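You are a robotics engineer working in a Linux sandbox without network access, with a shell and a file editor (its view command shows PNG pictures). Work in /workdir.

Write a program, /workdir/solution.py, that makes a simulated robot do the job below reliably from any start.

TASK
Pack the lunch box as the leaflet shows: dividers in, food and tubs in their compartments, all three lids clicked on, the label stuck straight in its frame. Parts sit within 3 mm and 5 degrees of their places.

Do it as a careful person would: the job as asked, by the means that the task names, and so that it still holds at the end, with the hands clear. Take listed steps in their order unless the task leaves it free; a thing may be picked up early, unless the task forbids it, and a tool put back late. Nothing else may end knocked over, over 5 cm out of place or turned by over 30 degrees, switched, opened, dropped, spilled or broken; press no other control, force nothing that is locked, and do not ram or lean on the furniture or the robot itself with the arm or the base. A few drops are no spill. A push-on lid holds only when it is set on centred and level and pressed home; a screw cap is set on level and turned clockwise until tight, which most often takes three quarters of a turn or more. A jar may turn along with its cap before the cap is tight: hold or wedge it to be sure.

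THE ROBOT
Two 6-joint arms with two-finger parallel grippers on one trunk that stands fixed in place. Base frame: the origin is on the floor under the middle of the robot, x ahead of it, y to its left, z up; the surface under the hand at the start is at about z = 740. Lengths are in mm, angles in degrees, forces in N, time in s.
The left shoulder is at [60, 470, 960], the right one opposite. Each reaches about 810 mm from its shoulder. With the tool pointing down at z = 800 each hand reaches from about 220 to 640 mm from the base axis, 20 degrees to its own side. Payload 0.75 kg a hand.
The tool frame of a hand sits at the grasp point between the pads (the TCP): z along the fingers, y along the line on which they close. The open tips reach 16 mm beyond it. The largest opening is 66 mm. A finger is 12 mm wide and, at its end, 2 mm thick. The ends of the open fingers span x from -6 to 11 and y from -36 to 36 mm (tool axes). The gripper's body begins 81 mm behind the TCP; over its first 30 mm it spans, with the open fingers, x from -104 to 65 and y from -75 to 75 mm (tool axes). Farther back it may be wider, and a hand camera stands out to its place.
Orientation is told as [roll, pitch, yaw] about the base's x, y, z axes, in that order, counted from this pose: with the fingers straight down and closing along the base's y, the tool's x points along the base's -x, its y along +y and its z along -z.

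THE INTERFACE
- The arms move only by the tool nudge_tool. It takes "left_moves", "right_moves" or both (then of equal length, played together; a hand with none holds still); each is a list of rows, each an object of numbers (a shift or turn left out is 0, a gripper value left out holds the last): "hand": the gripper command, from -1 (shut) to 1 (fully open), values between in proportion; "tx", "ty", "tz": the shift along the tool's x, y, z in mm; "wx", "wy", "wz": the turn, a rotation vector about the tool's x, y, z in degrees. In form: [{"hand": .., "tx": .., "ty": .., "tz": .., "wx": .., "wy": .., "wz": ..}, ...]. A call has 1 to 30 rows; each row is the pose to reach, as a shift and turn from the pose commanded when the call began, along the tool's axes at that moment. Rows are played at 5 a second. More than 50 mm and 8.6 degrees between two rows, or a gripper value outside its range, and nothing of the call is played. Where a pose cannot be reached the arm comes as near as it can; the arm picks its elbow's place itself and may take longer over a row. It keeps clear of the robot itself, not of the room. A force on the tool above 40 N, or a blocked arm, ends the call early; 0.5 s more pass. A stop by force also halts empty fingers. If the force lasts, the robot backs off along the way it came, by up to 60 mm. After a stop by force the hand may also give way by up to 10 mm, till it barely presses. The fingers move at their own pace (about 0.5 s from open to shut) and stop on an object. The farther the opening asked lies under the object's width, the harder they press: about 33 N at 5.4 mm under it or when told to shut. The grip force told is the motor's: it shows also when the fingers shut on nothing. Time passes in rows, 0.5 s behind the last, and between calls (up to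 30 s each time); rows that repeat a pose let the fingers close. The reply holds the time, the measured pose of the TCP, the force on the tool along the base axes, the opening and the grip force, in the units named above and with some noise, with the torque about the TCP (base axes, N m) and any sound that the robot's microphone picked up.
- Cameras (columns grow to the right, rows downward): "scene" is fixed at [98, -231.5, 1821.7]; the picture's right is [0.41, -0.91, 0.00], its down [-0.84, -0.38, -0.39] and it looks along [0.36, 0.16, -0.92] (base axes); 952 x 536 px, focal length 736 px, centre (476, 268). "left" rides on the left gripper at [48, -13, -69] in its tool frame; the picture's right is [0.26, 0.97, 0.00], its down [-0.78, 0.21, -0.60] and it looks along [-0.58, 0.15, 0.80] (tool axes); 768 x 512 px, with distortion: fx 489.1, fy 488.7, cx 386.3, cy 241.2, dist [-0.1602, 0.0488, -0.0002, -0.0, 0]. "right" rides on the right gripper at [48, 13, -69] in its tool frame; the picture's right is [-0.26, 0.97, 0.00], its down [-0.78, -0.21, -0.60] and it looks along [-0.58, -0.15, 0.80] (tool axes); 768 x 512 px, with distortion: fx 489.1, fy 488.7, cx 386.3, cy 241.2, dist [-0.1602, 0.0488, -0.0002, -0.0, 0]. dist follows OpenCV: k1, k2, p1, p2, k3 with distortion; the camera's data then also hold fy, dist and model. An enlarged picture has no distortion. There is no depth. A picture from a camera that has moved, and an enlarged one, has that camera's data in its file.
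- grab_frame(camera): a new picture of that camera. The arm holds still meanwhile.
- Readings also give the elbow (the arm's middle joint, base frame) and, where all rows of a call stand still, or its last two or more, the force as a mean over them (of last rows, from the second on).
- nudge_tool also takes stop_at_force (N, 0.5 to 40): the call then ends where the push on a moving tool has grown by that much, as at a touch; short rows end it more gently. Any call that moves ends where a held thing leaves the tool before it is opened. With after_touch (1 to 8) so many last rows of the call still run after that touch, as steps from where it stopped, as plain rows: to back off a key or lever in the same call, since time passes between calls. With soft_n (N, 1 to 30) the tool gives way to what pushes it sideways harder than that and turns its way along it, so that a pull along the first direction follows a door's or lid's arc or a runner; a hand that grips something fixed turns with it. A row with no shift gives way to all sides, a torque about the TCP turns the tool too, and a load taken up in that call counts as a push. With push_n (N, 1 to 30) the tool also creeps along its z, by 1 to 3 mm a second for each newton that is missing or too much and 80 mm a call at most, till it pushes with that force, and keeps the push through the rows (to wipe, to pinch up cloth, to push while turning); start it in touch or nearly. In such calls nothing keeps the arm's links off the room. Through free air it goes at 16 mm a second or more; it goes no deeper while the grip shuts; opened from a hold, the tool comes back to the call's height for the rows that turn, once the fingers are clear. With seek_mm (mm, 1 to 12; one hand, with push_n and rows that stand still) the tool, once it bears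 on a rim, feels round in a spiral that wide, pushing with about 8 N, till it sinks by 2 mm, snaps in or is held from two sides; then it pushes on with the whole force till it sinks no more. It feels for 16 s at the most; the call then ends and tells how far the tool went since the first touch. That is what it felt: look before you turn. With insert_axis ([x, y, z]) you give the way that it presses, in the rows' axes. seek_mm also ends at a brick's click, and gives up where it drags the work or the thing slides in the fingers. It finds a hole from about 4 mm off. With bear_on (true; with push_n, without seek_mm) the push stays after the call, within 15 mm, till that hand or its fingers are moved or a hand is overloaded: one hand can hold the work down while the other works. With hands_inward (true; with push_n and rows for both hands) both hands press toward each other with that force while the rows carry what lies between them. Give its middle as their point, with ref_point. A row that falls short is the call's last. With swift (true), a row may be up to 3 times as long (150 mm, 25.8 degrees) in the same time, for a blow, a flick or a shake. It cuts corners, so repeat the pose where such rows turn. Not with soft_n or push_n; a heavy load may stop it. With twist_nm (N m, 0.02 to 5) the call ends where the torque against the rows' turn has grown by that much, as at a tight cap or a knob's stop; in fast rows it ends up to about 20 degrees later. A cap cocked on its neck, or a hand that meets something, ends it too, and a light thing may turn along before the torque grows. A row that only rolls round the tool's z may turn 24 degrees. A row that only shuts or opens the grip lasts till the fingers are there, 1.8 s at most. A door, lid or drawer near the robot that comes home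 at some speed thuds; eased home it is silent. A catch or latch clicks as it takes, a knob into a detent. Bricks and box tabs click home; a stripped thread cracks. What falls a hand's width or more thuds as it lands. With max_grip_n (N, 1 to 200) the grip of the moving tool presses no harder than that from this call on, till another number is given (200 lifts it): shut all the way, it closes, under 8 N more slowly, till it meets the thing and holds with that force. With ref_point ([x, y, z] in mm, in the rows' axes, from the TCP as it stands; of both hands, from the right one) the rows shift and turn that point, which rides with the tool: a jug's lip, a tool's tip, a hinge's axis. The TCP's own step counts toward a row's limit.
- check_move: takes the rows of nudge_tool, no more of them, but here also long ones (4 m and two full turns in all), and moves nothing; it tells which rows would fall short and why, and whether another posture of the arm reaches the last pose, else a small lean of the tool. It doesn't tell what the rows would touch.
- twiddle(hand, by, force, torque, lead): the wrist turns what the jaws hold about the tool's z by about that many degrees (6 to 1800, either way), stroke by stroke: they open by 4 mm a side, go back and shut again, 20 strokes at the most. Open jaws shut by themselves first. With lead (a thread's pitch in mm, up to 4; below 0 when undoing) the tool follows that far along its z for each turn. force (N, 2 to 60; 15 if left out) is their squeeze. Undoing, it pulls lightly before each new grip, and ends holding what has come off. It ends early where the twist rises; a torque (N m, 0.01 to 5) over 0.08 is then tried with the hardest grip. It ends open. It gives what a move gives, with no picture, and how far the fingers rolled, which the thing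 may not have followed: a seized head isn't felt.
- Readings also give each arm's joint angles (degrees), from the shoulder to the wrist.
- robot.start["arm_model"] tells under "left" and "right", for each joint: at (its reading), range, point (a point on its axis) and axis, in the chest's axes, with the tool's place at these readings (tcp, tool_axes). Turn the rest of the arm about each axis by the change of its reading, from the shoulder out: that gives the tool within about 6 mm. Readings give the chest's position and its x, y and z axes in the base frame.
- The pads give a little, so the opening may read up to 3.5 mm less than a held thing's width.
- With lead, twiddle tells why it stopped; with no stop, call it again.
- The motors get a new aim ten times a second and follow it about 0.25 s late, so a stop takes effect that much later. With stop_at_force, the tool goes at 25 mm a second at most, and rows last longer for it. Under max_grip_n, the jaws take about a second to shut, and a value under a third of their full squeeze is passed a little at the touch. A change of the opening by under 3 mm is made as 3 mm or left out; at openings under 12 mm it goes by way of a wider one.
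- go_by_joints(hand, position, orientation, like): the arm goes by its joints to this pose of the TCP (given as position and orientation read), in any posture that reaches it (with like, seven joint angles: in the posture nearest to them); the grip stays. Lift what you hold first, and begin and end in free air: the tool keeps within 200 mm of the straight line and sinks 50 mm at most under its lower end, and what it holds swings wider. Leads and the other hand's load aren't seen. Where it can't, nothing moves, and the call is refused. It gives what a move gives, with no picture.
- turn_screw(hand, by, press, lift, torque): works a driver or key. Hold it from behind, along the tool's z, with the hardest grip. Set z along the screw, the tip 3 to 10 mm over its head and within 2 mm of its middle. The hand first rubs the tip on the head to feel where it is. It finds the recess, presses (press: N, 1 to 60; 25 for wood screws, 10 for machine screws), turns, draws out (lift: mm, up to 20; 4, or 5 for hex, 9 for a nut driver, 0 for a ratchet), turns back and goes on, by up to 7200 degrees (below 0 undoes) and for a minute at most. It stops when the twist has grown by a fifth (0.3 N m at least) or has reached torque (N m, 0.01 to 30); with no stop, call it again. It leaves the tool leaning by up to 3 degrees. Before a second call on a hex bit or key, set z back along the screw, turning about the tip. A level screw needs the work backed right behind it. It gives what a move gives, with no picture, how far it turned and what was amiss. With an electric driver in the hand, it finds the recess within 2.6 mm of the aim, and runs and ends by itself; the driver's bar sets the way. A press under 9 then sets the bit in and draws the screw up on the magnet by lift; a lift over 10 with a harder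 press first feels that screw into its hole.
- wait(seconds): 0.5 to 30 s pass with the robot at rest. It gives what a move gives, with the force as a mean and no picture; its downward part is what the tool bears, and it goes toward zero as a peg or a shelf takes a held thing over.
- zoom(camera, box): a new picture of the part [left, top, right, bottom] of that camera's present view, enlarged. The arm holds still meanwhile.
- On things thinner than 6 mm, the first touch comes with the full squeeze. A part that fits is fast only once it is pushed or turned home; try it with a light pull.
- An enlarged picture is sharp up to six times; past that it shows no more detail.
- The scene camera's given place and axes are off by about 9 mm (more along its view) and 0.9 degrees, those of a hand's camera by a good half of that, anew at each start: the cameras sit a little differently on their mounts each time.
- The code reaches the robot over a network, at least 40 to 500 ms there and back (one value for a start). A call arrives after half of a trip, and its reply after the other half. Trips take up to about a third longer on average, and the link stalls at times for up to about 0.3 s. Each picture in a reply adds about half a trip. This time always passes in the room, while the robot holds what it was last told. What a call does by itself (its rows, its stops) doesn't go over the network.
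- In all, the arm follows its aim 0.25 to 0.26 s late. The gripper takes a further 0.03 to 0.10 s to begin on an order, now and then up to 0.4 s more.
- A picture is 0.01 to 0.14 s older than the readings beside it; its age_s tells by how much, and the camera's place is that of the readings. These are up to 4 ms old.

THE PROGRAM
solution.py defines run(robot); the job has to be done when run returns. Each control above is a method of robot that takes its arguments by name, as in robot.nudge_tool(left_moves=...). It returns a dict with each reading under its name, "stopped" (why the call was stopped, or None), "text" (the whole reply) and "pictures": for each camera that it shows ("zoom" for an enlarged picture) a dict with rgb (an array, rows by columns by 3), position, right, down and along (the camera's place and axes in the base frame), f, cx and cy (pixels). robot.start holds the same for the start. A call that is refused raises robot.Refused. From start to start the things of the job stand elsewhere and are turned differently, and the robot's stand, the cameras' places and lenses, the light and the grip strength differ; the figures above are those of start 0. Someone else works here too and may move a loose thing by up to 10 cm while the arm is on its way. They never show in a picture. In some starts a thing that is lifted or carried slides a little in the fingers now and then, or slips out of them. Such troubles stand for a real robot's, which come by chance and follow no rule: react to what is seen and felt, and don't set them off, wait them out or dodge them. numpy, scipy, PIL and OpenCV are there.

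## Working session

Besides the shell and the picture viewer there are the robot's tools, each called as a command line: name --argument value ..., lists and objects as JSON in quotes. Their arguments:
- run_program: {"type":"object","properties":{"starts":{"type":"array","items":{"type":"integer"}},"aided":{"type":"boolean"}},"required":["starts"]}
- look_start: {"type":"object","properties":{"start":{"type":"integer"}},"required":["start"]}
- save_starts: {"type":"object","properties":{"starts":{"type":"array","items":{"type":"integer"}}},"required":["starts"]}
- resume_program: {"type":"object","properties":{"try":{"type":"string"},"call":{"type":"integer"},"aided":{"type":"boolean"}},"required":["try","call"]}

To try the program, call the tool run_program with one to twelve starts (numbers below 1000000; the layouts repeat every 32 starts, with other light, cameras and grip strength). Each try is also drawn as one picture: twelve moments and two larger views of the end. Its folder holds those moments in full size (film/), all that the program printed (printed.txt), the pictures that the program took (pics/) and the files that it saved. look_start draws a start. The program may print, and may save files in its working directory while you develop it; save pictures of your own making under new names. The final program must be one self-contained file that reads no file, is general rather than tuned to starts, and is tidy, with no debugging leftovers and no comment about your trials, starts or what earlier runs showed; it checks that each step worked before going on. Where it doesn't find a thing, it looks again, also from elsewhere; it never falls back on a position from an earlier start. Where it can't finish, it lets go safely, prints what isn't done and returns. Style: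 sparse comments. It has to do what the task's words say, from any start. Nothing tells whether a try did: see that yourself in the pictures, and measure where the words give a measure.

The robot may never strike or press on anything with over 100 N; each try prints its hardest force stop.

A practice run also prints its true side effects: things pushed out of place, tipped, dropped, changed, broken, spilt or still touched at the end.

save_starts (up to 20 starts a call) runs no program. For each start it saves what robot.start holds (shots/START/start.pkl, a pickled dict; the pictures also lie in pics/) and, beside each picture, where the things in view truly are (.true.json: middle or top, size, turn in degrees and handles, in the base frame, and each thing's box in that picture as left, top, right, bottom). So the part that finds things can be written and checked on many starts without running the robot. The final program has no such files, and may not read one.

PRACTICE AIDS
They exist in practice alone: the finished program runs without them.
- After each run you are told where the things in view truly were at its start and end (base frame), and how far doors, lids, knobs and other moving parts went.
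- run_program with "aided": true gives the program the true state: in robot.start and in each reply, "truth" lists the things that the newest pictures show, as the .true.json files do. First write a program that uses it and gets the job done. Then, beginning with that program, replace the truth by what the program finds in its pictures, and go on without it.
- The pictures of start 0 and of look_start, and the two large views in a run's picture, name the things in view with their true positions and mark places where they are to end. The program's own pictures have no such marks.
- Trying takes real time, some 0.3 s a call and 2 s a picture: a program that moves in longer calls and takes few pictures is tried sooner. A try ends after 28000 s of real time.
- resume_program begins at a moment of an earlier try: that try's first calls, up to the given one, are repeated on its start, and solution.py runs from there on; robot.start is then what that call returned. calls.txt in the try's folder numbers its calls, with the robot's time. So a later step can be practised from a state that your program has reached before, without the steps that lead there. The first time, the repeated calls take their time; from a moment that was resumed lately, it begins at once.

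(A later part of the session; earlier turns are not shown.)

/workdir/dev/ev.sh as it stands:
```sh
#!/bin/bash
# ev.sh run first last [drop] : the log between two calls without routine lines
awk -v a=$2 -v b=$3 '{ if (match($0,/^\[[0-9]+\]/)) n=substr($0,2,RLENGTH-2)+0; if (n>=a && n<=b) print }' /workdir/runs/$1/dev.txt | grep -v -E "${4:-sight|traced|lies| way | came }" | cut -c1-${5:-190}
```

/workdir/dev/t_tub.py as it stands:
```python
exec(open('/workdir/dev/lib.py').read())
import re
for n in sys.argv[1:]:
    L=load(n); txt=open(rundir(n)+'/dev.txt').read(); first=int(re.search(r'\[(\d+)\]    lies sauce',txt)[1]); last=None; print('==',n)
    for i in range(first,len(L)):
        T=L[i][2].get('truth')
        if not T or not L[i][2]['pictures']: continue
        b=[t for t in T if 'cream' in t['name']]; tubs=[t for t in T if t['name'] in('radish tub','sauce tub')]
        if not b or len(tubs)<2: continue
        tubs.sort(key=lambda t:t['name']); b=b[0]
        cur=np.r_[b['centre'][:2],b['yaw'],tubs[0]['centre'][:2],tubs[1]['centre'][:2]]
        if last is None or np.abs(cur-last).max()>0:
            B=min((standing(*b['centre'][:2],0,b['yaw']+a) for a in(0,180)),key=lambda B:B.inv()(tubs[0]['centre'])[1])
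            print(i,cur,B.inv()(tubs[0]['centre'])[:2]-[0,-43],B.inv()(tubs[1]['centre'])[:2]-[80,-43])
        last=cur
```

View /workdir/v/a.png

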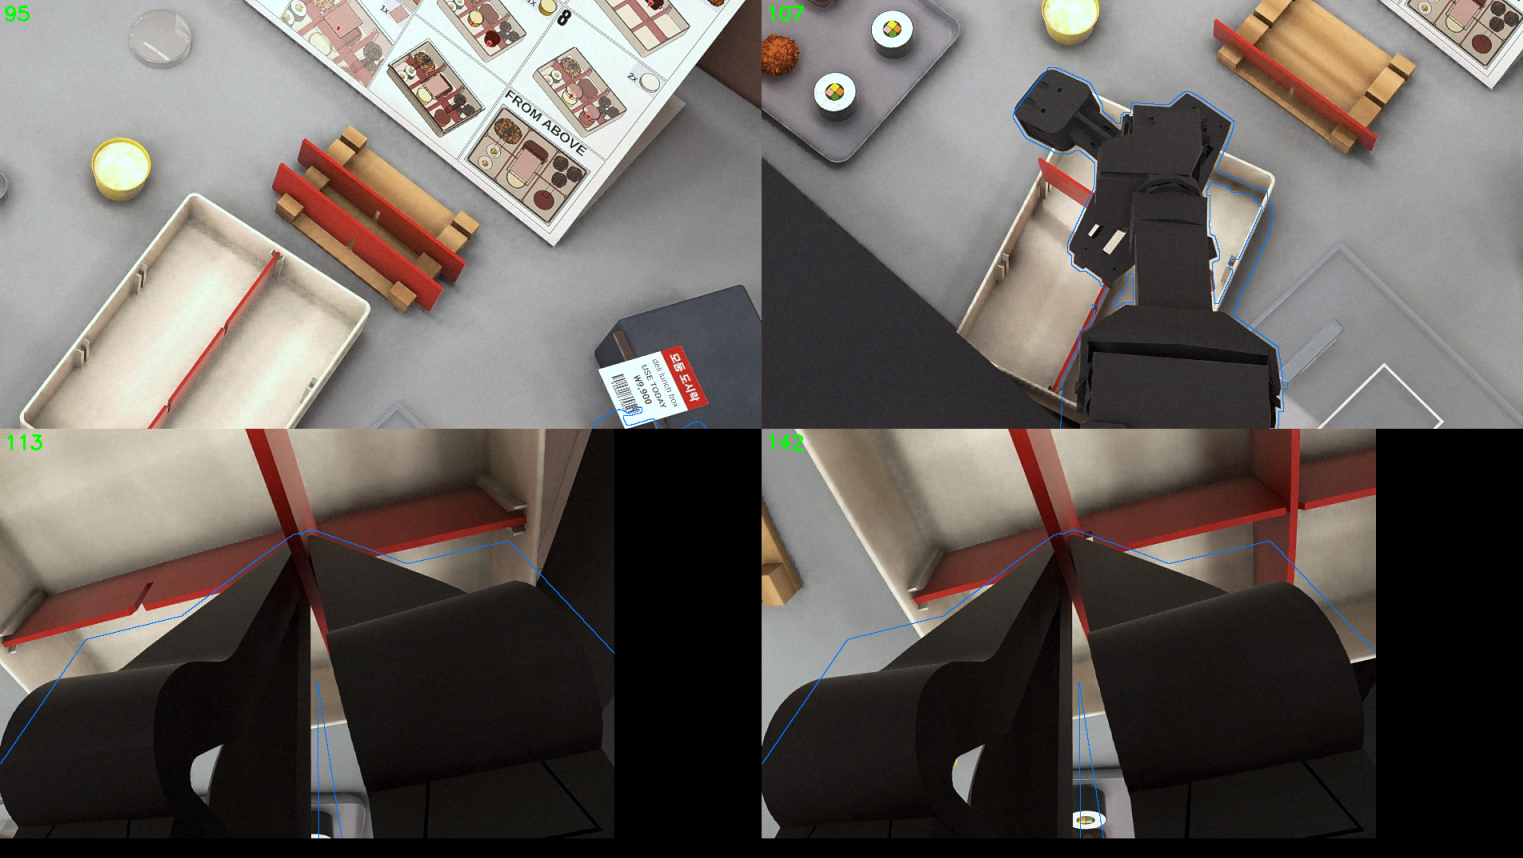

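```bash
cd /workdir && dev/ev.sh 045_start21 610 790 "traced| way | came |   lies" 220 | head -100
```

```text
[613]       sight box [ 319.9  -236.69  740.  ] 15.7 score 1 fit 0.98 vis 1.00 [([318.0, -237.0, 765.0], -164.0, 0)]
== checkpoint 613 t 1058.8
[614] big lid right boxed cost 6.9 lean 20 [ 319.9  -236.69  781.5 ] [  7.74  28.98 112.57   3.37  57.89   9.94] [ 28.1   25.07 108.3   26.13  45.84  82.14]
[617]    spot [-1.52 -1.46  0.  ]
[619]       lower [-0.97 -1.42  0.21 -0.24  0.28 -0.2 ] [1.2 0.1 1.4]
[622]    grip [-0.67 -0.6   0.71 -0.21  0.47  0.01] width 13.1 force 32.9
[625]       sight box [ 319.99 -236.48  740.  ] 15.7 score 1 fit 0.93 vis 0.56 [([318.0, -237.0, 765.0], -164.0, 0)]
[626]    in hand [-2.1   0.45 -2.99  0.27 -0.08 -1.75] fit 0.96 vis 0.61 [ 324.94 -243.02  830.31] -162.3 1.0 [([318.0, -237.0, 765.0], -164.0, 0)]
[647]       hook [ 8.21 -7.24  0.14 -0.23 -0.72 -1.42] [11.1 -1.9  4.3] [([318.0, -237.0, 765.0], -164.0, 0)]
[648]       hook [ 2.24 -0.66 -0.52 -0.21  0.07 -0.71] [-1.5 -4.2  1.6] [([318.0, -237.0, 765.0], -164.0, 0)]
[649]       hook [-0.72  1.44 -0.49 -0.4   0.22 -0.05] [-2.9 -3.6  4.3] [([318.0, -237.0, 765.0], -164.0, 0)]
[650]       hook [-0.2   2.66  5.2   0.27 -0.18  0.14] [-4.4 -4.5 11.6] [([318.0, -237.0, 765.0], -164.0, 0)]
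[654]    lid lies True [  5.     3.77  -0.     0.     0.   178.3 ] 
[658]       press 0 [ 0.77  0.6   6.67 -0.11 -0.11  0.23] [-3.  -2.5 20.8]
[659]       press 5 [ 1.2   0.96  6.77  0.16 -0.4   0.22] [-3.9 -2.7 25.6]
[660]       press 10 [ 1.51  1.06  6.97  0.23 -0.48  0.22] [-3.3 -4.3 29.9]
[661]       press 15 [ 1.72  1.35  6.97  0.29 -0.55  0.21] [-1.3 -2.1 36.5]
   <call 662 t=1122.0> stopped in row 3 (right hand): the force on the tool passed its limit at 42 N (the readings are from after the stop); the commanded pose is now the measured one []
[662]       press 20 [ 2.9   0.95  8.66  0.36 -0.76  0.12] [-0.6  0.3  3.9]
== checkpoint 665 t 1127.9
[665] big lid right boxed cost 5.2 lean 20 [ 319.99 -236.48  781.5 ] [ 28.25  24.75 107.32  25.65  46.38  84.61] [ 28.13  25.1  108.24  26.12  45.87  82.14]
[668]    mishap the big lid isn't where it was
[670]       sight box [ 320.11 -236.15  740.  ] 15.6 score 1 fit 0.81 vis 1.00 [([318.0, -236.0, 765.0], -164.0, 0)]
== checkpoint 670 t 1137.5
[671] big lid right boxed cost 4.8 lean 20 [ 320.11 -236.15  781.5 ] [ 28.73  25.18 106.54  25.5   46.7   84.78] [ 28.15  25.11 108.22  26.12  45.84  82.26]
[674]    spot [-1.94 -0.89  0.  ]
[676]       lower [-1.25 -0.9  -0.73 -0.57  0.25  0.12] [ 1.3 -0.2  2.1]
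[677]       lower [-0.5  -0.92 -1.2  -0.01  0.3   0.02] [0.3 0.1 3. ]
[678]       lower [ 0.06 -0.47 -0.74 -0.1  -0.01 -0.03] [-4.  -3.   1.7]
[680]    grip [ 0.16 -0.37 -0.64 -0.1  -0.01 -0.03] width 13.5 force 33.2
[682]       sight box [ 320.15 -236.    740.  ] 15.6 score 1 fit 0.96 vis 0.55 [([318.0, -236.0, 765.0], -164.0, 0)]
[683]    in hand [-0.44  0.05 -2.13  0.23 -3.14  0.76] fit 0.98 vis 0.65 [ 321.38 -235.31  832.79] -166.0 2.9 [([319.0, -236.0, 764.0], 16.0, 0)]
[704]       hook [ 7.61 -4.66  0.6  -0.   -0.54 -1.82] [ 8.2 -0.3  4.6] [([318.0, -236.0, 765.0], -164.0, 0)]
[705]       hook [ 0.85  1.44 -0.75  0.02  0.14 -0.5 ] [-4.1 -2.7  0.5] [([318.0, -236.0, 765.0], -164.0, 0)]
[706]       hook [0.35 2.1  0.77 0.22 0.   0.21] [-2.9 -2.7  5. ] [([318.0, -236.0, 765.0], -164.0, 0)]
[707]       hook [ 1.08  2.31  3.85  0.   -0.06  0.44] [-6.3 -4.9 11.9] [([318.0, -236.0, 765.0], -164.0, 0)]
[711]    lid lies True [  4.99   0.65  -0.     0.    -0.   179.92] 
[720]       press 0 [ 1.77  1.76  4.56 -0.13 -0.54  0.72] [ 1.9  1.9 14.1]
[721]       press 5 [ 1.9   1.67  4.57  0.08 -0.48  0.42] [ 1.3  1.7 18.9]
[722]       press 10 [ 1.9   1.67  4.57  0.14 -0.55  0.32] [ 1.8  3.3 24.4]
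[723]       press 15 [ 1.81  1.56  4.57  0.21 -0.63  0.31] [ 0.8  0.9 27.1]
[724]       press 20 [ 1.81  1.56  4.57  0.21 -0.63  0.31] [ 1.3  1.9 31.4]
[725]       press 25 [ 1.91  1.66  4.47  0.21 -0.63  0.31] [ 2.4  2.8 37.2]
   <call 726 t=1216.0> stopped in row 3 (right hand): the force on the tool passed its limit at 41 N (the readings are from after the stop); the commanded pose is now the measured one []
[726]       press 30 [ 3.59 -0.35  4.38  0.14 -0.7   0.11] [-0.5 -1.5 -0.3]
== checkpoint 729 t 1221.9
[729] big lid right boxed cost 4.7 lean 20 [ 320.15 -236.    781.5 ] [ 28.09  25.04 106.8   25.47  47.15  83.26] [ 28.16  25.12 108.2   26.12  45.84  82.29]
[732]    spot [-0.17 -2.23  0.  ]
[734]       lower [-1.66 -0.72 -1.43 -0.1   0.11  0.17] [ 1.6 -0.4  3.4]
[735]       lower [ 1.75  0.01  0.75  0.12 -0.5   0.09] [-4.4 -3.   0.9]
[736]       lower [-0.46  0.67  0.12 -0.11  0.14  0.17] [-5.3 -3.1  1.9]
[738]    grip [-0.94  1.09  0.34  0.03  0.38  0.04] width 13.1 force 33.0
[740]       sight box [ 320.66 -236.7   740.  ] 15.7 score 1 fit 0.98 vis 0.55 [([319.0, -237.0, 765.0], -164.0, 0)]
[741]    in hand [-0.9  -0.26  1.27  1.11  0.01  0.07] fit 0.97 vis 0.65 [ 322.74 -237.48  830.03] -164.5 0.3 [([319.0, -237.0, 765.0], -164.0, 0)]
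[762]       hook [ 7.99 -4.15  3.05  0.38 -1.17 -1.15] [10.1 -1.6  9.5] [([319.0, -237.0, 765.0], -164.0, 0)]
[763]       hook [ 2.2   0.87  1.91  0.2  -0.13 -0.26] [-1.7 -3.9  4.5] [([319.0, -237.0, 765.0], -164.0, 0)]
[764]       hook [-0.28  5.17  2.53  0.22  0.08  0.45] [-1.7 -1.6  5.3] [([319.0, -237.0, 765.0], -164.0, 0)]
[765]       hook [ 0.09  6.6   9.31  1.02 -0.57  0.09] [-0.9 -3.4 20.2] [([319.0, -237.0, 765.0], -164.0, 0)]
[769]    lid lies True [  3.57  -1.15   0.    -0.    -0.   177.73] 
[776]       press 0 [ 1.37  1.32  8.51 -0.04 -0.18  0.14] [-3.4 -3.2 28.6]
[777]       press 5 [ 1.5   1.38  8.51  0.23 -0.48  0.23] [-4.  -2.6 32.4]
[778]       press 10 [ 1.71  1.57  8.5   0.29 -0.56  0.23] [-3.  -2.5 37.5]
[779]       press 15 [ 1.82  1.66  8.5   0.36 -0.63  0.22] [-3.9 -2.7 35.7]
   <call 780 t=1283.7> stopped in row 3 (right hand): the force on the tool passed its limit at 42 N (the readings are from after the stop); the commanded pose is now the measured one []
[780]       press 20 [ 2.2   0.87  9.2   0.28 -0.7   0.13] [-1.5 -1.9  0.6]
== checkpoint 783 t 1289.6
[783] big lid right boxed cost 5.2 lean 20 [ 320.66 -236.7   781.5 ] [ 27.44  24.35 108.05  25.78  46.14  84.24] [ 28.05  25.16 108.14  26.1   45.92  82.16]
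[786]    spot [ 0.38 -7.54  0.  ]
[788]       lower [-2.29 -0.67 -1.65 -0.23  0.21  0.01] [2.9 0.5 2.3]
[789]       lower [ 2.32  0.55  0.65  0.28  0.04 -0.03] [-5.4 -2.8  1.6]
[790]       lower [-1.62 -0.76 -0.12  0.07  0.2  -0.12] [ 1.6 -0.4  2.6]
```

```bash
cd /workdir && dev/ev.sh 045_start19 425 530 "traced|   lies (long|short|cro|rib)" 200 | head -90; python3 dev/t_tub.py 045_start21 | tail -12
```

```text
[429]       sight box [345.47  -6.96 740.  ] -89.9 score 1 fit 0.90 vis 1.00 [([347.0, -7.0, 765.0], 90.0, 0)]
[429]    lies chicken bite True [1.7  1.22] 0.0 ('true', array([1. , 0.5, 0.5]), -83, 0)
[429]    lies chicken bite True [-1.14  0.85] -75.0 ('true', array([-1. ,  0.4,  0.5]), 21, 0)
[429]    lies chicken bite True [-0.04 -0.01] 60.0 ('true', array([ 0.5, -0.1,  0.5]), -19, 0)
[429]    lies rice roll True [ 1.41 -0.46] -90.0 ('true', array([1. , 0.1, 0. ]), 7, 0)
[429]    lies rice roll True [ 0.35 -0.83] 75.0 ('true', array([-0. , -0.9,  0. ]), -9, 0)
[429]    lies radish tub True [0.98 0.65] 30.0 ('true', array([1., 1., 0.]), -61, 0)
[429]    lies sauce tub True [2.06 1.3 ] 60.0 ('true', array([2. , 0.9, 0. ]), -38, 0)
== checkpoint 429 t 904.0
[429] sauce tub right boxed cost 6.6 lean 0 [302.59 -87.02 744.  ] [ 56.68  35.16  93.85   2.91  50.65 -33.23] [ 56.96  35.3   93.56   2.91  50.8  -32.95]
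[430]       way [ 3.09 -0.77 -1.26 -0.14  0.01 -0.22]
[431]       came [ 0.06 -2.73 -0.85 -0.34 -0.34  0.18]
[432]    trim [-0.05 -0.71 -0.52 -0.14  0.06  0.03] 46 63
[440]       lower [ 0.85 -0.89 -0.85 -0.06  0.19 -0.18] [0.7 0.5 2. ]
[441]       lower [-1.42  2.86  3.57  0.36 -0.19  0.07] [-1.3 -0.3  7.4]
[447]    grip [-0.91  0.35  1.66 -0.01  0.7  -0.94] width 47.5 force 8.0
[449]       lower [ 0.03  0.65  0.03 -0.05  0.02  0.35] [ 3.9  4.5 -3. ]
[449]    release [ 0.03  0.65  1.53 -0.05  0.02  0.35] [ 3.9  4.5 -3. ]
[453]       sight box [345.5   -6.94 740.  ] -89.9 score 1 fit 0.90 vis 1.00 [([347.0, -7.0, 765.0], 90.0, 0)]
[453]    lies chicken bite True [1.71 1.19] 0.0 ('true', array([1. , 0.5, 0.5]), -83, 0)
[453]    lies chicken bite True [-1.12  0.86] -75.0 ('true', array([-1. ,  0.4,  0.5]), 21, 0)
[453]    lies chicken bite True [-0.05  0.  ] 60.0 ('true', array([ 0.5, -0.1,  0.5]), -19, 0)
[453]    lies rice roll True [ 1.41 -0.47] -90.0 ('true', array([1. , 0.1, 0. ]), 7, 0)
[453]    lies rice roll True [ 0.36 -0.84] 75.0 ('true', array([-0. , -0.9,  0. ]), -9, 0)
[453]    lies radish tub True [0.98 0.64] 30.0 ('true', array([1., 1., 0.]), -61, 0)
[453]    lies sauce tub True [-1.23  0.4 ] 60.0 ('true', array([-1. , -0.1,  0. ]), -45, 0)
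== checkpoint 453 t 941.5
[455] tub lid left boxed cost 15.2 lean 20 [303.15  -7.99 769.5 ] [ 10.01  65.27  41.34  15.13  56.18 138.8 ] [54.77 45.93 74.38 24.83 57.   87.28]
[456]       way [ -1.24   0.3  -10.33  -0.59   1.22  -0.06]
[457]       came [-0.86  0.41 -8.1   0.07  0.86  0.21]
[458]    spot [3.   0.75 0.  ]
[460]       lower [-0.68  0.93 -1.44 -0.09 -0.01  0.09] [-13.5   2.1   2.5]
[462]    grip [ 0.93 -0.23  2.53 -0.22 -0.15  0.01] width 56.4 force 10.1
[463]       way [ 4.76  5.94 -1.14  0.88 -0.44  0.62]
[464]       came [ 0.26  2.2  -0.2   0.63 -0.7  -0.12]
[465]       sight box [345.24  -6.99 740.  ] -90.1 score 1 fit 0.09 vis 0.71 [([290.0, -13.0, 765.0], 80.0, 0)]
[466]       sight box [345.24  -7.01 740.  ] -90.1 score 1 fit 0.09 vis 0.71 [([290.0, -13.0, 765.0], 80.0, 0)]
[467]       sight box [289.07 -12.77 740.  ] -99.7 score 1 fit 0.99 vis 0.65 [([290.0, -13.0, 765.0], 80.0, 0)]
[468]       sight box [288.84 -13.08 740.  ] -99.8 score 1 fit 0.98 vis 0.70 [([290.0, -13.0, 765.0], 80.0, 0)]
[468]    mishap the box has moved
[469]       came [-0.64  1.75 -0.75  0.36 -0.43 -0.17]
[470]       sight box [288.84 -13.1  740.  ] -99.7 score 1 fit 0.97 vis 0.74 [([290.0, -13.0, 765.0], 80.0, 0)]
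[471]    trim [-0.37 -0.27 -0.72 -0.05  0.12  0.12] 76 87
[471]    in hand [-3.65 -0.18 -2.   -0.   -0.   -0.  ] fit 0.63 vis 0.80 [249.53  -3.28 803.27] -100.1 0.4 [([250.0, -3.0, 808.0], 25.0, 21)]
[480]       lower [-0.4  -1.59  2.09 -0.2  -0.07  0.17] [-3.1  3.4  5.4]
[481]    release [-0.39 -0.58  2.21  0.09  0.    0.27] [-3.8  4.7  6.4]
[486]       sight box [288.85 -12.98 740.  ] -99.7 score 1 fit 0.97 vis 1.00 [([290.0, -13.0, 765.0], 80.0, 0)]
[486]    lid lies True [  0.49   1.67   0.     0.    -0.   -30.  ] ('true', array([-0. ,  1.9, -0. ]), -87, 0)
[487]       way [ 2.06  2.42 -6.18  0.81  0.25  0.29]
[488]       came [ 0.8   2.9  -3.48  0.68 -0.2   0.27]
[496]       press 0 [-0.5   0.7   0.26  0.07 -0.28 -0.01] [-1.6  4.7  4.7]
[497]       press 5 [-0.41  0.4   0.05 -0.02 -0.32 -0.01] [ 0.7 -1.6 10.7]
[498]       press 10 [-0.43  0.2  -0.27 -0.15 -0.26 -0.01] [ 0.5 -1.5 14.5]
   <call 499 t=1022.8> None ['heard: snap']
[499]       press 15 [-0.73  0.29 -1.16 -0.06 -0.22 -0.01] [ 0.   1.7 15.6]
[503]       sight box [288.85 -12.95 740.  ] -99.7 score 1 fit 0.96 vis 1.00 [([290.0, -13.0, 765.0], 80.0, 0)]
[503]    lies chicken bite True [1.34 2.51] 0.0 ('true', array([1. , 2.1, 0.5]), -83, 0)
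[503]    lies chicken bite True [-1.15  2.81] -75.0 ('true', array([-1.7,  3.3,  0.5]), 21, 0)
[503]    lies chicken bite True [-0.22  1.11] 60.0 ('true', array([-0.8,  1.1,  0.5]), -19, 0)
[503]    lies rice roll True [1.3  0.35] -90.0 ('true', array([1.5, 0.6, 0. ]), 7, 0)
[503]    lies rice roll True [0.3  0.03] 75.0 ('true', array([-0.2, -0.1,  0. ]), -9, 0)
[503]    lies closed tub True [1.64 2.17] 0.0 ('true', array([ 0.9,  2.6, 11.5]), -57, 0)
[503]    lies sauce tub True [-1.11  2.59] 60.0 ('true', array([-1.9,  2.8,  0. ]), -44, 0)
== checkpoint 503 t 1031.8
[504] chicken bite right relay cost 13.7 lean 0 [ 610. -288.  740.] [55.93 34.53 96.48  2.93 48.65 65.81] [17.31 61.95 43.26  2.49 74.83 17.91]
[505]       way [ 0.74 -2.12 -2.76 -0.28  0.21 -0.42]
[506]       came [ 0.36 -3.58 -4.48 -0.82  0.07  0.08]
[507]    trim [ 0.28 -0.42 -0.4  -0.11 -0.12  0.1 ] 55 60
[511]       lower [-0.63  0.18 -1.89 -0.21 -0.13  0.24] [-0.3  0.6  2.7]
[512]       lower [ 0.5  -0.73  0.23 -0.26  0.02 -0.01] [ 0.1 -0.6  1.8]
[514]    grip [ 1.   -0.5   1.04 -0.27 -0.09 -0.21] width 29.5 force 3.7
   <call 515 t=1082.4> stopped in row 12 (right hand): the held thing left the tool; the commanded pose is now the measured one []
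[515]       way [-45.8   37.64 -16.59  -0.     1.01  -1.99]
[515]    mishap the right hand was stopped on its way
[515]    mishap the right hand was stopped on its way
[517]       sight box [288.85 -12.95 740.  ] -99.7 score 1 fit 0.98 vis 1.00 [([290.0, -13.0, 765.0], 80.0, 0)]
[517]    lies chicken bite True [1.19 2.63] 0.0 ('true', array([1. , 2.1, 0.5]), -83, 0)
[517]    lies chicken bite True [-1.23  2.85] -75.0 ('true', array([-1.7,  3.3,  0.5]), 21, 0)
[517]    lies rice roll True [1.28 0.36] -90.0 ('true', array([1.5, 0.6, 0. ]), 7, 0)
[517]    lies rice roll True [0.29 0.04] 75.0 ('true', array([-0.2, -0.1,  0. ]), -9, 0)
[517]    lies closed tub True [1.63 2.17] 0.0 ('true', array([ 0.9,  2.6, 11.5]), -57, 0)
[517]    lies sauce tub True [-1.12  2.58] 60.0 ('true', array([-1.,  3.,  0.]), -44, 0)
== checkpoint 517 t 1087.0
[520] chicken bite right relay cost 4.5 lean 20 [434.  40. 740.] [ 42.66  35.11 100.92   4.82  23.8   86.14] [51.8  57.06 55.73  6.37 47.15 80.22]
[521]       way [ 2.92 -2.69 -2.68 -0.29 -0.01 -0.33]
[522]       came [ 0.62 -1.2  -1.39 -0.3  -0.38  0.12]
[523]    spot [0.72 0.59 0.  ]
[525]       lower [ 0.91  0.84 -0.81  0.03 -0.2   0.28] [-3.5 -3.7  2.9]
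[527]    grip [ 0.65  0.01 -0.8  -0.26 -0.05  0.38] width 31.7 force 4.3
[528]       came [ 0.04 -1.14 -4.43 -0.64  0.14  0.21]
== 045_start21
490 [ 318. -237. -164.  330. -278.  407. -257.] [0.23 0.28] [ 0.04 -0.76]
601 [ 318. -237. -164.  330. -278.  408. -257.] [0.23 0.28] [ 1.   -1.03]
613 [ 318. -237. -164.  330. -278.  407. -257.] [0.23 0.28] [ 0.04 -0.76]
654 [ 318. -237. -164.  329. -278.  407. -257.] [-0.73  0.56] [ 0.04 -0.76]
668 [ 318. -236. -164.  330. -278.  407. -257.] [-0.04 -0.68] [-0.24 -1.72]
732 [ 319. -237. -164.  330. -279.  408. -257.] [-1.   -0.41] [ 0.04 -0.76]
786 [ 321. -235. -164.  332. -277.  410. -256.] [-1.   -0.41] [-0.24 -1.72]
795 [ 320. -236. -164.  332. -277.  409. -256.] [0.23 0.28] [ 0.04 -0.76]
846 [ 321. -236. -164.  332. -277.  410. -256.] [-0.73  0.56] [ 0.04 -0.76]
884 [ 321. -236. -164.  332. -277.  410. -255.] [-0.73  0.56] [0.32 0.2 ]
```

```bash
cd /workdir && grep -l "box has moved" runs/*/dev.txt; dev/ev.sh 045_start4 470 680 "traced| way | came |sight|   lies (long|short|cro|rib|rice)|trim|in hand" 200 | head -130
```

```text
runs/045_start19/dev.txt
runs/045_start21/dev.txt
[472]    lies chicken bite True [-0.24  1.44] 0.0 ('true', array([-1.1,  0.7,  0.5]), 89, 0)
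[472]    lies chicken bite True [ 1.63 -1.14] 45.0 ('true', array([ 1. , -1.2,  0.5]), -49, 0)
[472]    lies chicken bite True [1.17 0.61] 0.0 ('true', array([0.1, 0.5, 0.5]), 82, 0)
== checkpoint 472 t 873.6
[472] rice roll right boxed cost 7.2 lean 0 [246.45 -62.61 744.  ] [66.29 35.85 94.96 -2.85 48.15 58.91] [66.17 35.6  95.47 -2.85 47.9  58.79]
[481]       lower [-1.43 -2.23 -3.03 -0.38  0.27 -0.03] [0.6 2.  2.2]
[482]       lower [ 2.2   1.97  1.28 -0.01 -0.31  0.24] [-1.7 -6.3  1.4]
[483]       lower [-1.35 -2.62 -1.12 -0.12  0.1  -0.16] [1.1 1.2 2.7]
[487]    grip [-0.99 -1.52 -0.17 -0.67  0.48 -0.93] width 29.8 force 0.7
[489]       lower [ 0.76  1.33 -1.09  0.   -0.07 -0.15] [-2.4 -6.9  1.9]
[490]    release [ 0.49 -0.26  0.33 -0.4  -0.02 -0.05] [ 1.9  4.4 -3.4]
[494]    lies chicken bite True [-0.22  1.53] 0.0 ('true', array([-1.1,  0.7,  0.5]), 89, 0)
[494]    lies chicken bite True [ 1.59 -1.18] 45.0 ('true', array([ 1. , -1.2,  0.5]), -49, 0)
[494]    lies chicken bite True [1.13 0.64] 0.0 ('true', array([0.2, 0.5, 0.5]), 82, 0)
== checkpoint 494 t 908.5
[495] rice roll left boxed cost 3.4 lean 0 [286.16 -57.89 744.  ] [56.26 38.79 89.23  4.01 51.42 72.56] [65.13 59.2  48.24  3.93 71.96 73.37]
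[498]    spot [0.06 0.41 0.  ]
[500]       lower [-0.33  3.34 -1.82  0.53 -0.    0.02] [ 0.5 -1.4  2.4]
[503]    grip [-1.52  1.91 -0.37  0.55  0.29  0.14] width 29.9 force 10.8
[508]       lower [ 0.18  0.41 -3.93  0.33  0.15  0.05] [ 1.2 -1.1  2.8]
[509]       lower [-0.68  1.38 -2.96  0.41  0.19  0.02] [ 0.6 -0.1  1.9]
[510]       lower [-0.22  0.71 -1.41  0.03 -0.02 -0.19] [-0.1 -0.8  2.2]
[517]    release [ 0.77 -0.46  1.55 -0.11 -0.45 -0.38] [-0.5  2.4  1.8]
[522]    lies chicken bite True [-0.17  1.55] 0.0 ('true', array([-1.1,  0.7,  0.5]), 89, 0)
[522]    lies chicken bite True [ 1.54 -1.23] 45.0 ('true', array([ 1. , -1.2,  0.5]), -49, 0)
[522]    lies chicken bite True [1.13 0.53] 0.0 ('true', array([0.2, 0.5, 0.5]), 82, 0)
== checkpoint 522 t 950.4
[522] rice roll right boxed cost 7.1 lean 0 [286.16 -57.89 744.  ] [61.73 38.68 89.4  -2.9  50.92 54.4 ] [62.03 38.88 89.   -2.9  51.12 54.7 ]
[527]       lower [-0.73 -2.35 -1.75 -0.16  0.19 -0.11] [0.6 2.5 4.2]
[528]       lower [ 1.87  6.38  5.04  0.81 -0.41  0.19] [-4.6 -5.6  5.1]
[530]    lies chicken bite True [-0.23  1.52] 0.0 ('true', array([-1.1,  0.7,  0.5]), 89, 0)
[530]    lies chicken bite True [ 1.61 -1.19] 45.0 ('true', array([ 1. , -1.2,  0.5]), -49, 0)
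[530]    lies chicken bite True [1.19 0.53] 0.0 ('true', array([0.1, 0.5, 0.5]), 82, 0)
== checkpoint 530 t 969.9
[530] rice roll right boxed cost 5.1 lean 0 [286.19 -57.88 744.  ] [61.75 39.25 88.27 -2.9  51.49 54.43] [62.02 38.88 88.99 -2.9  51.12 54.7 ]
[536]       lower [-1.19 -3.23 -3.38 -0.32 -0.11  0.05] [1.7 3.5 2.2]
[537]       lower [ 1.75  5.07  5.79  0.91 -0.17 -0.01] [-4.9 -7.3  5.2]
[539]    lies chicken bite True [0.   1.55] 0.0 ('true', array([-1.1,  0.8,  0.5]), 89, 0)
[539]    lies chicken bite True [ 1.6  -1.18] 45.0 ('true', array([ 1. , -1.2,  0.5]), -49, 0)
[539]    lies chicken bite True [1.18 0.6 ] 0.0 ('true', array([0.1, 0.5, 0.5]), 82, 0)
== checkpoint 539 t 989.8
[539] rice roll right boxed cost 15.3 lean 0 [286.21 -57.87 744.  ] [62.05 39.58 87.   -2.91 52.41 54.74] [62.02 38.59 88.96 -2.9  51.44 54.7 ]
[547]       lower [-1.37 -2.59 -2.76 -0.31 -0.07  0.09] [0.9 2.1 1.8]
[548]       lower [ 1.67  3.64  2.83  0.5  -0.19 -0.01] [-4.5 -7.9  4. ]
[554]    grip [-2.62 -2.76  0.13 -0.55  1.01 -0.72] width 31.2 force 4.0
[556]       lower [ 1.2   1.23  0.65  0.45 -0.14 -0.28] [-4.  -6.7  1.5]
[564]    release [-0.34  0.26  1.09  0.1   0.13 -0.49] [ 2.7  5.5 -0.8]
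[568]    lies chicken bite True [-0.18  1.58] 0.0 ('true', array([-0.3,  0.8,  0.5]), 89, 0)
[568]    lies chicken bite True [ 1.58 -1.18] 45.0 ('true', array([ 1.7, -2. ,  0.5]), -50, 0)
[568]    lies chicken bite True [1.24 0.54] 0.0 ('true', array([1.1, 0.6, 0.5]), 82, 0)
== checkpoint 568 t 1029.9
[568] rice roll right boxed cost 7.2 lean 0 [286.87 -56.14 744.  ] [62.21 38.54 89.67 -2.89 50.79 55.24] [62.05 39.16 88.44 -2.9  51.4  55.09]
[578]       lower [-2.02 -2.61 -2.14 -0.32 -0.04  0.05] [0.4 0.9 4.8]
[579]       lower [ 1.6   5.93  5.07  1.13 -0.3   0.06] [-5.1 -5.5  5.6]
[581]    lies chicken bite True [-0.27  1.54] 0.0 ('true', array([-0.3,  0.8,  0.5]), 89, 0)
[581]    lies chicken bite True [ 1.59 -1.1 ] 45.0 ('true', array([ 1.7, -2. ,  0.5]), -50, 0)
[581]    lies chicken bite True [1.22 0.51] 0.0 ('true', array([1.1, 0.6, 0.5]), 82, 0)
== checkpoint 581 t 1053.8
[581] rice roll right boxed cost 9.7 lean 0 [286.92 -56.14 744.  ] [62.23 39.59 87.57 -2.9  51.83 55.29] [62.05 39.16 88.43 -2.9  51.41 55.11]
[586]       lower [-0.43 -2.16 -3.2  -0.26  0.19 -0.3 ] [-0.5  0.   1.9]
[587]       lower [ 2.56  5.56  5.82  0.83 -0.61  0.11] [-4.3 -7.7  8.2]
[589]    lies chicken bite True [-0.22  1.57] 0.0 ('true', array([-1.3,  0.9,  0.5]), 89, 0)
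[589]    lies chicken bite True [ 1.67 -1.09] 45.0 ('true', array([ 1.7, -2. ,  0.5]), -50, 0)
[589]    lies chicken bite True [1.24 0.53] 0.0 ('true', array([1.1, 0.6, 0.5]), 82, 0)
== checkpoint 589 t 1073.3
[589] rice roll right boxed cost 22.3 lean 0 [287.16 -55.67 744.  ] [62.21 40.22 85.72 -2.91 53.05 55.37] [62.05 38.95 88.25 -2.9  51.8  55.19]
[594]       lower [-0.06 -3.46 -1.63 -0.45  0.24  0.09] [0.5 0.8 2.9]
[595]       lower [ 3.16  3.29  5.35  0.57 -0.17 -0.33] [-3.4 -8.8  7. ]
[597]    lies chicken bite True [-0.22  1.6 ] 0.0 ('true', array([-1.2,  1.7,  0.5]), 89, 0)
[597]    lies chicken bite True [ 1.62 -1.17] 45.0 ('true', array([ 1.8, -0.7,  0.5]), -49, 0)
[597]    lies chicken bite True [1.19 0.37] 0.0 ('true', array([0.7, 1.8, 0.5]), 82, 0)
== checkpoint 597 t 1093.8
[597] rice roll right boxed cost 29.8 lean 20 [288.29 -53.28 744.  ] [ 68.54  34.55  99.92 -28.94  33.14  67.41] [ 69.84  35.35  98.29 -30.85  39.25  84.05]
[602]       lower [-0.14  1.51 -0.65  0.12 -0.26  0.22] [-2.5 -4.9  2.2]
[603]       lower [-0.21  4.43  5.51  0.65 -0.41  0.07] [-4.1 -8.5  7.1]
[606]    lies chicken bite True [-0.14  1.58] 0.0 ('true', array([-0.5,  0.7,  0.5]), 89, 0)
[606]    lies chicken bite True [ 1.67 -1.11] 45.0 ('true', array([ 2.5, -1.5,  0.5]), -50, 0)
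[606]    lies chicken bite True [1.25 0.59] 0.0 ('true', array([1.5, 0.9, 0.5]), 82, 0)
== checkpoint 606 t 1115.9
[606] rice roll right boxed cost 22.2 lean 0 [290.34 -50.52 744.  ] [62.14 41.13 83.93 -2.91 53.94 56.32] [62.01 39.88 86.41 -2.91 52.71 56.18]
[611]       lower [-1.09 -1.57 -3.72 -0.18  0.33 -0.02] [0.9 2.4 2.9]
[612]       lower [ 2.68  2.4   0.78  0.59 -0.53  0.24] [-3.4 -3.9  1.6]
[613]       lower [-0.96 -3.77 -1.71 -0.21 -0.05 -0.26] [0.7 1.9 2.9]
[619]    grip [-0.07 -0.88  2.1  -0.51  0.16 -0.2 ] width 33.6 force 6.8
[621]       lower [-1.56 -1.03 -0.87 -0.01  0.15  0.13] [0.  0.8 2.8]
[628]    release [ 0.27  0.02  0.69  0.12 -0.14  0.33] [1.4 2.6 1.4]
[632]    lies chicken bite True [-0.18  1.63] 0.0 ('true', array([-1.3,  1.5,  0.5]), 89, 0)
[632]    lies chicken bite True [ 1.69 -1.1 ] 45.0 ('true', array([ 1.7, -1.2,  0.5]), -49, 0)
[632]    lies chicken bite True [1.29 0.39] 0.0 ('true', array([1.2, 2. , 0.5]), 82, 0)
== checkpoint 632 t 1153.4
[632] rice roll right boxed cost 7.2 lean 0 [291.05 -49.31 744.  ] [61.93 39.96 86.84 -2.91 52.2  56.39] [62.01 40.38 86.   -2.91 52.61 56.47]
[637]       lower [-0.76 -2.19 -2.22 -0.19  0.14  0.02] [1.6 1.8 2.5]
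[638]       lower [ 1.17  5.8   5.49  0.96 -0.68  0.22] [-3.2 -5.5  4.3]
[640]    lies chicken bite True [-0.32  1.64] 0.0 ('true', array([-1.3,  1.5,  0.5]), 89, 0)
[640]    lies chicken bite True [ 1.65 -1.16] 45.0 ('true', array([ 1.7, -1.2,  0.5]), -49, 0)
[640]    lies chicken bite True [1.3  0.56] 0.0 ('true', array([1.2, 2. , 0.5]), 82, 0)
[641]    lies chicken bite True [-0.31  1.62] 0.0 ('true', array([-1.3,  1.5,  0.5]), 89, 0)
[641]    lies chicken bite True [ 1.66 -1.11] 45.0 ('true', array([ 1.7, -1.2,  0.5]), -49, 0)
[641]    lies chicken bite True [1.29 0.5 ] 0.0 ('true', array([1.2, 2. , 0.5]), 82, 0)
== checkpoint 641 t 1173.1
[643] radish tub left relay cost 0.0 lean 0 [250.  88. 744.] [28.49 37.32 91.66  4.04 50.58 29.77] [ 61.92  31.86 101.15   4.01  46.4   33.2 ]
[646]    spot [-0.53  0.24  0.  ]
[648]       lower [-0.65  1.35 -2.58  0.1   0.29 -0.21] [ 0.3 -0.9  2.3]
[651]    grip [ 1.35 -0.11  0.23  0.02 -0.13 -0.11] width 47.8 force 8.3
[654]       lower [ 1.45  1.54 -1.06  0.57 -0.31  0.01] [ 0.7 -1.   2.2]
[654]    release [ 1.45  1.54  0.44  0.57 -0.31  0.01] [ 0.7 -1.   2.2]
== checkpoint 657 t 1205.1
[658] radish tub right boxed cost 7.0 lean 10 [ 278.16 -130.69  744.  ] [ 69.2   59.32  47.15   6.87  68.82 -69.26] [ 53.76  27.41 110.6   12.08  39.01 -83.19]
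[662]    spot [-0.49  1.2   0.  ]
[664]       lower [-0.98 -1.35 -5.84 -0.26  0.26 -0.13] [2.  3.7 0.9]
[669]    grip [ 0.02  1.84  1.21  0.45 -0.01 -0.11] width 48.7 force 7.3
[676]       lower [-2.78 -3.   -2.53 -0.39  0.7   0.01] [-1. -1.  2.]
[677]       lower [ 1.59  2.15  1.06  0.41 -0.21 -0.07] [-2.  -3.9  1.7]
[678]       lower [-0.87 -0.97 -0.09  0.06 -0.25 -0.05] [ 0.1 -0.1  2.8]
```

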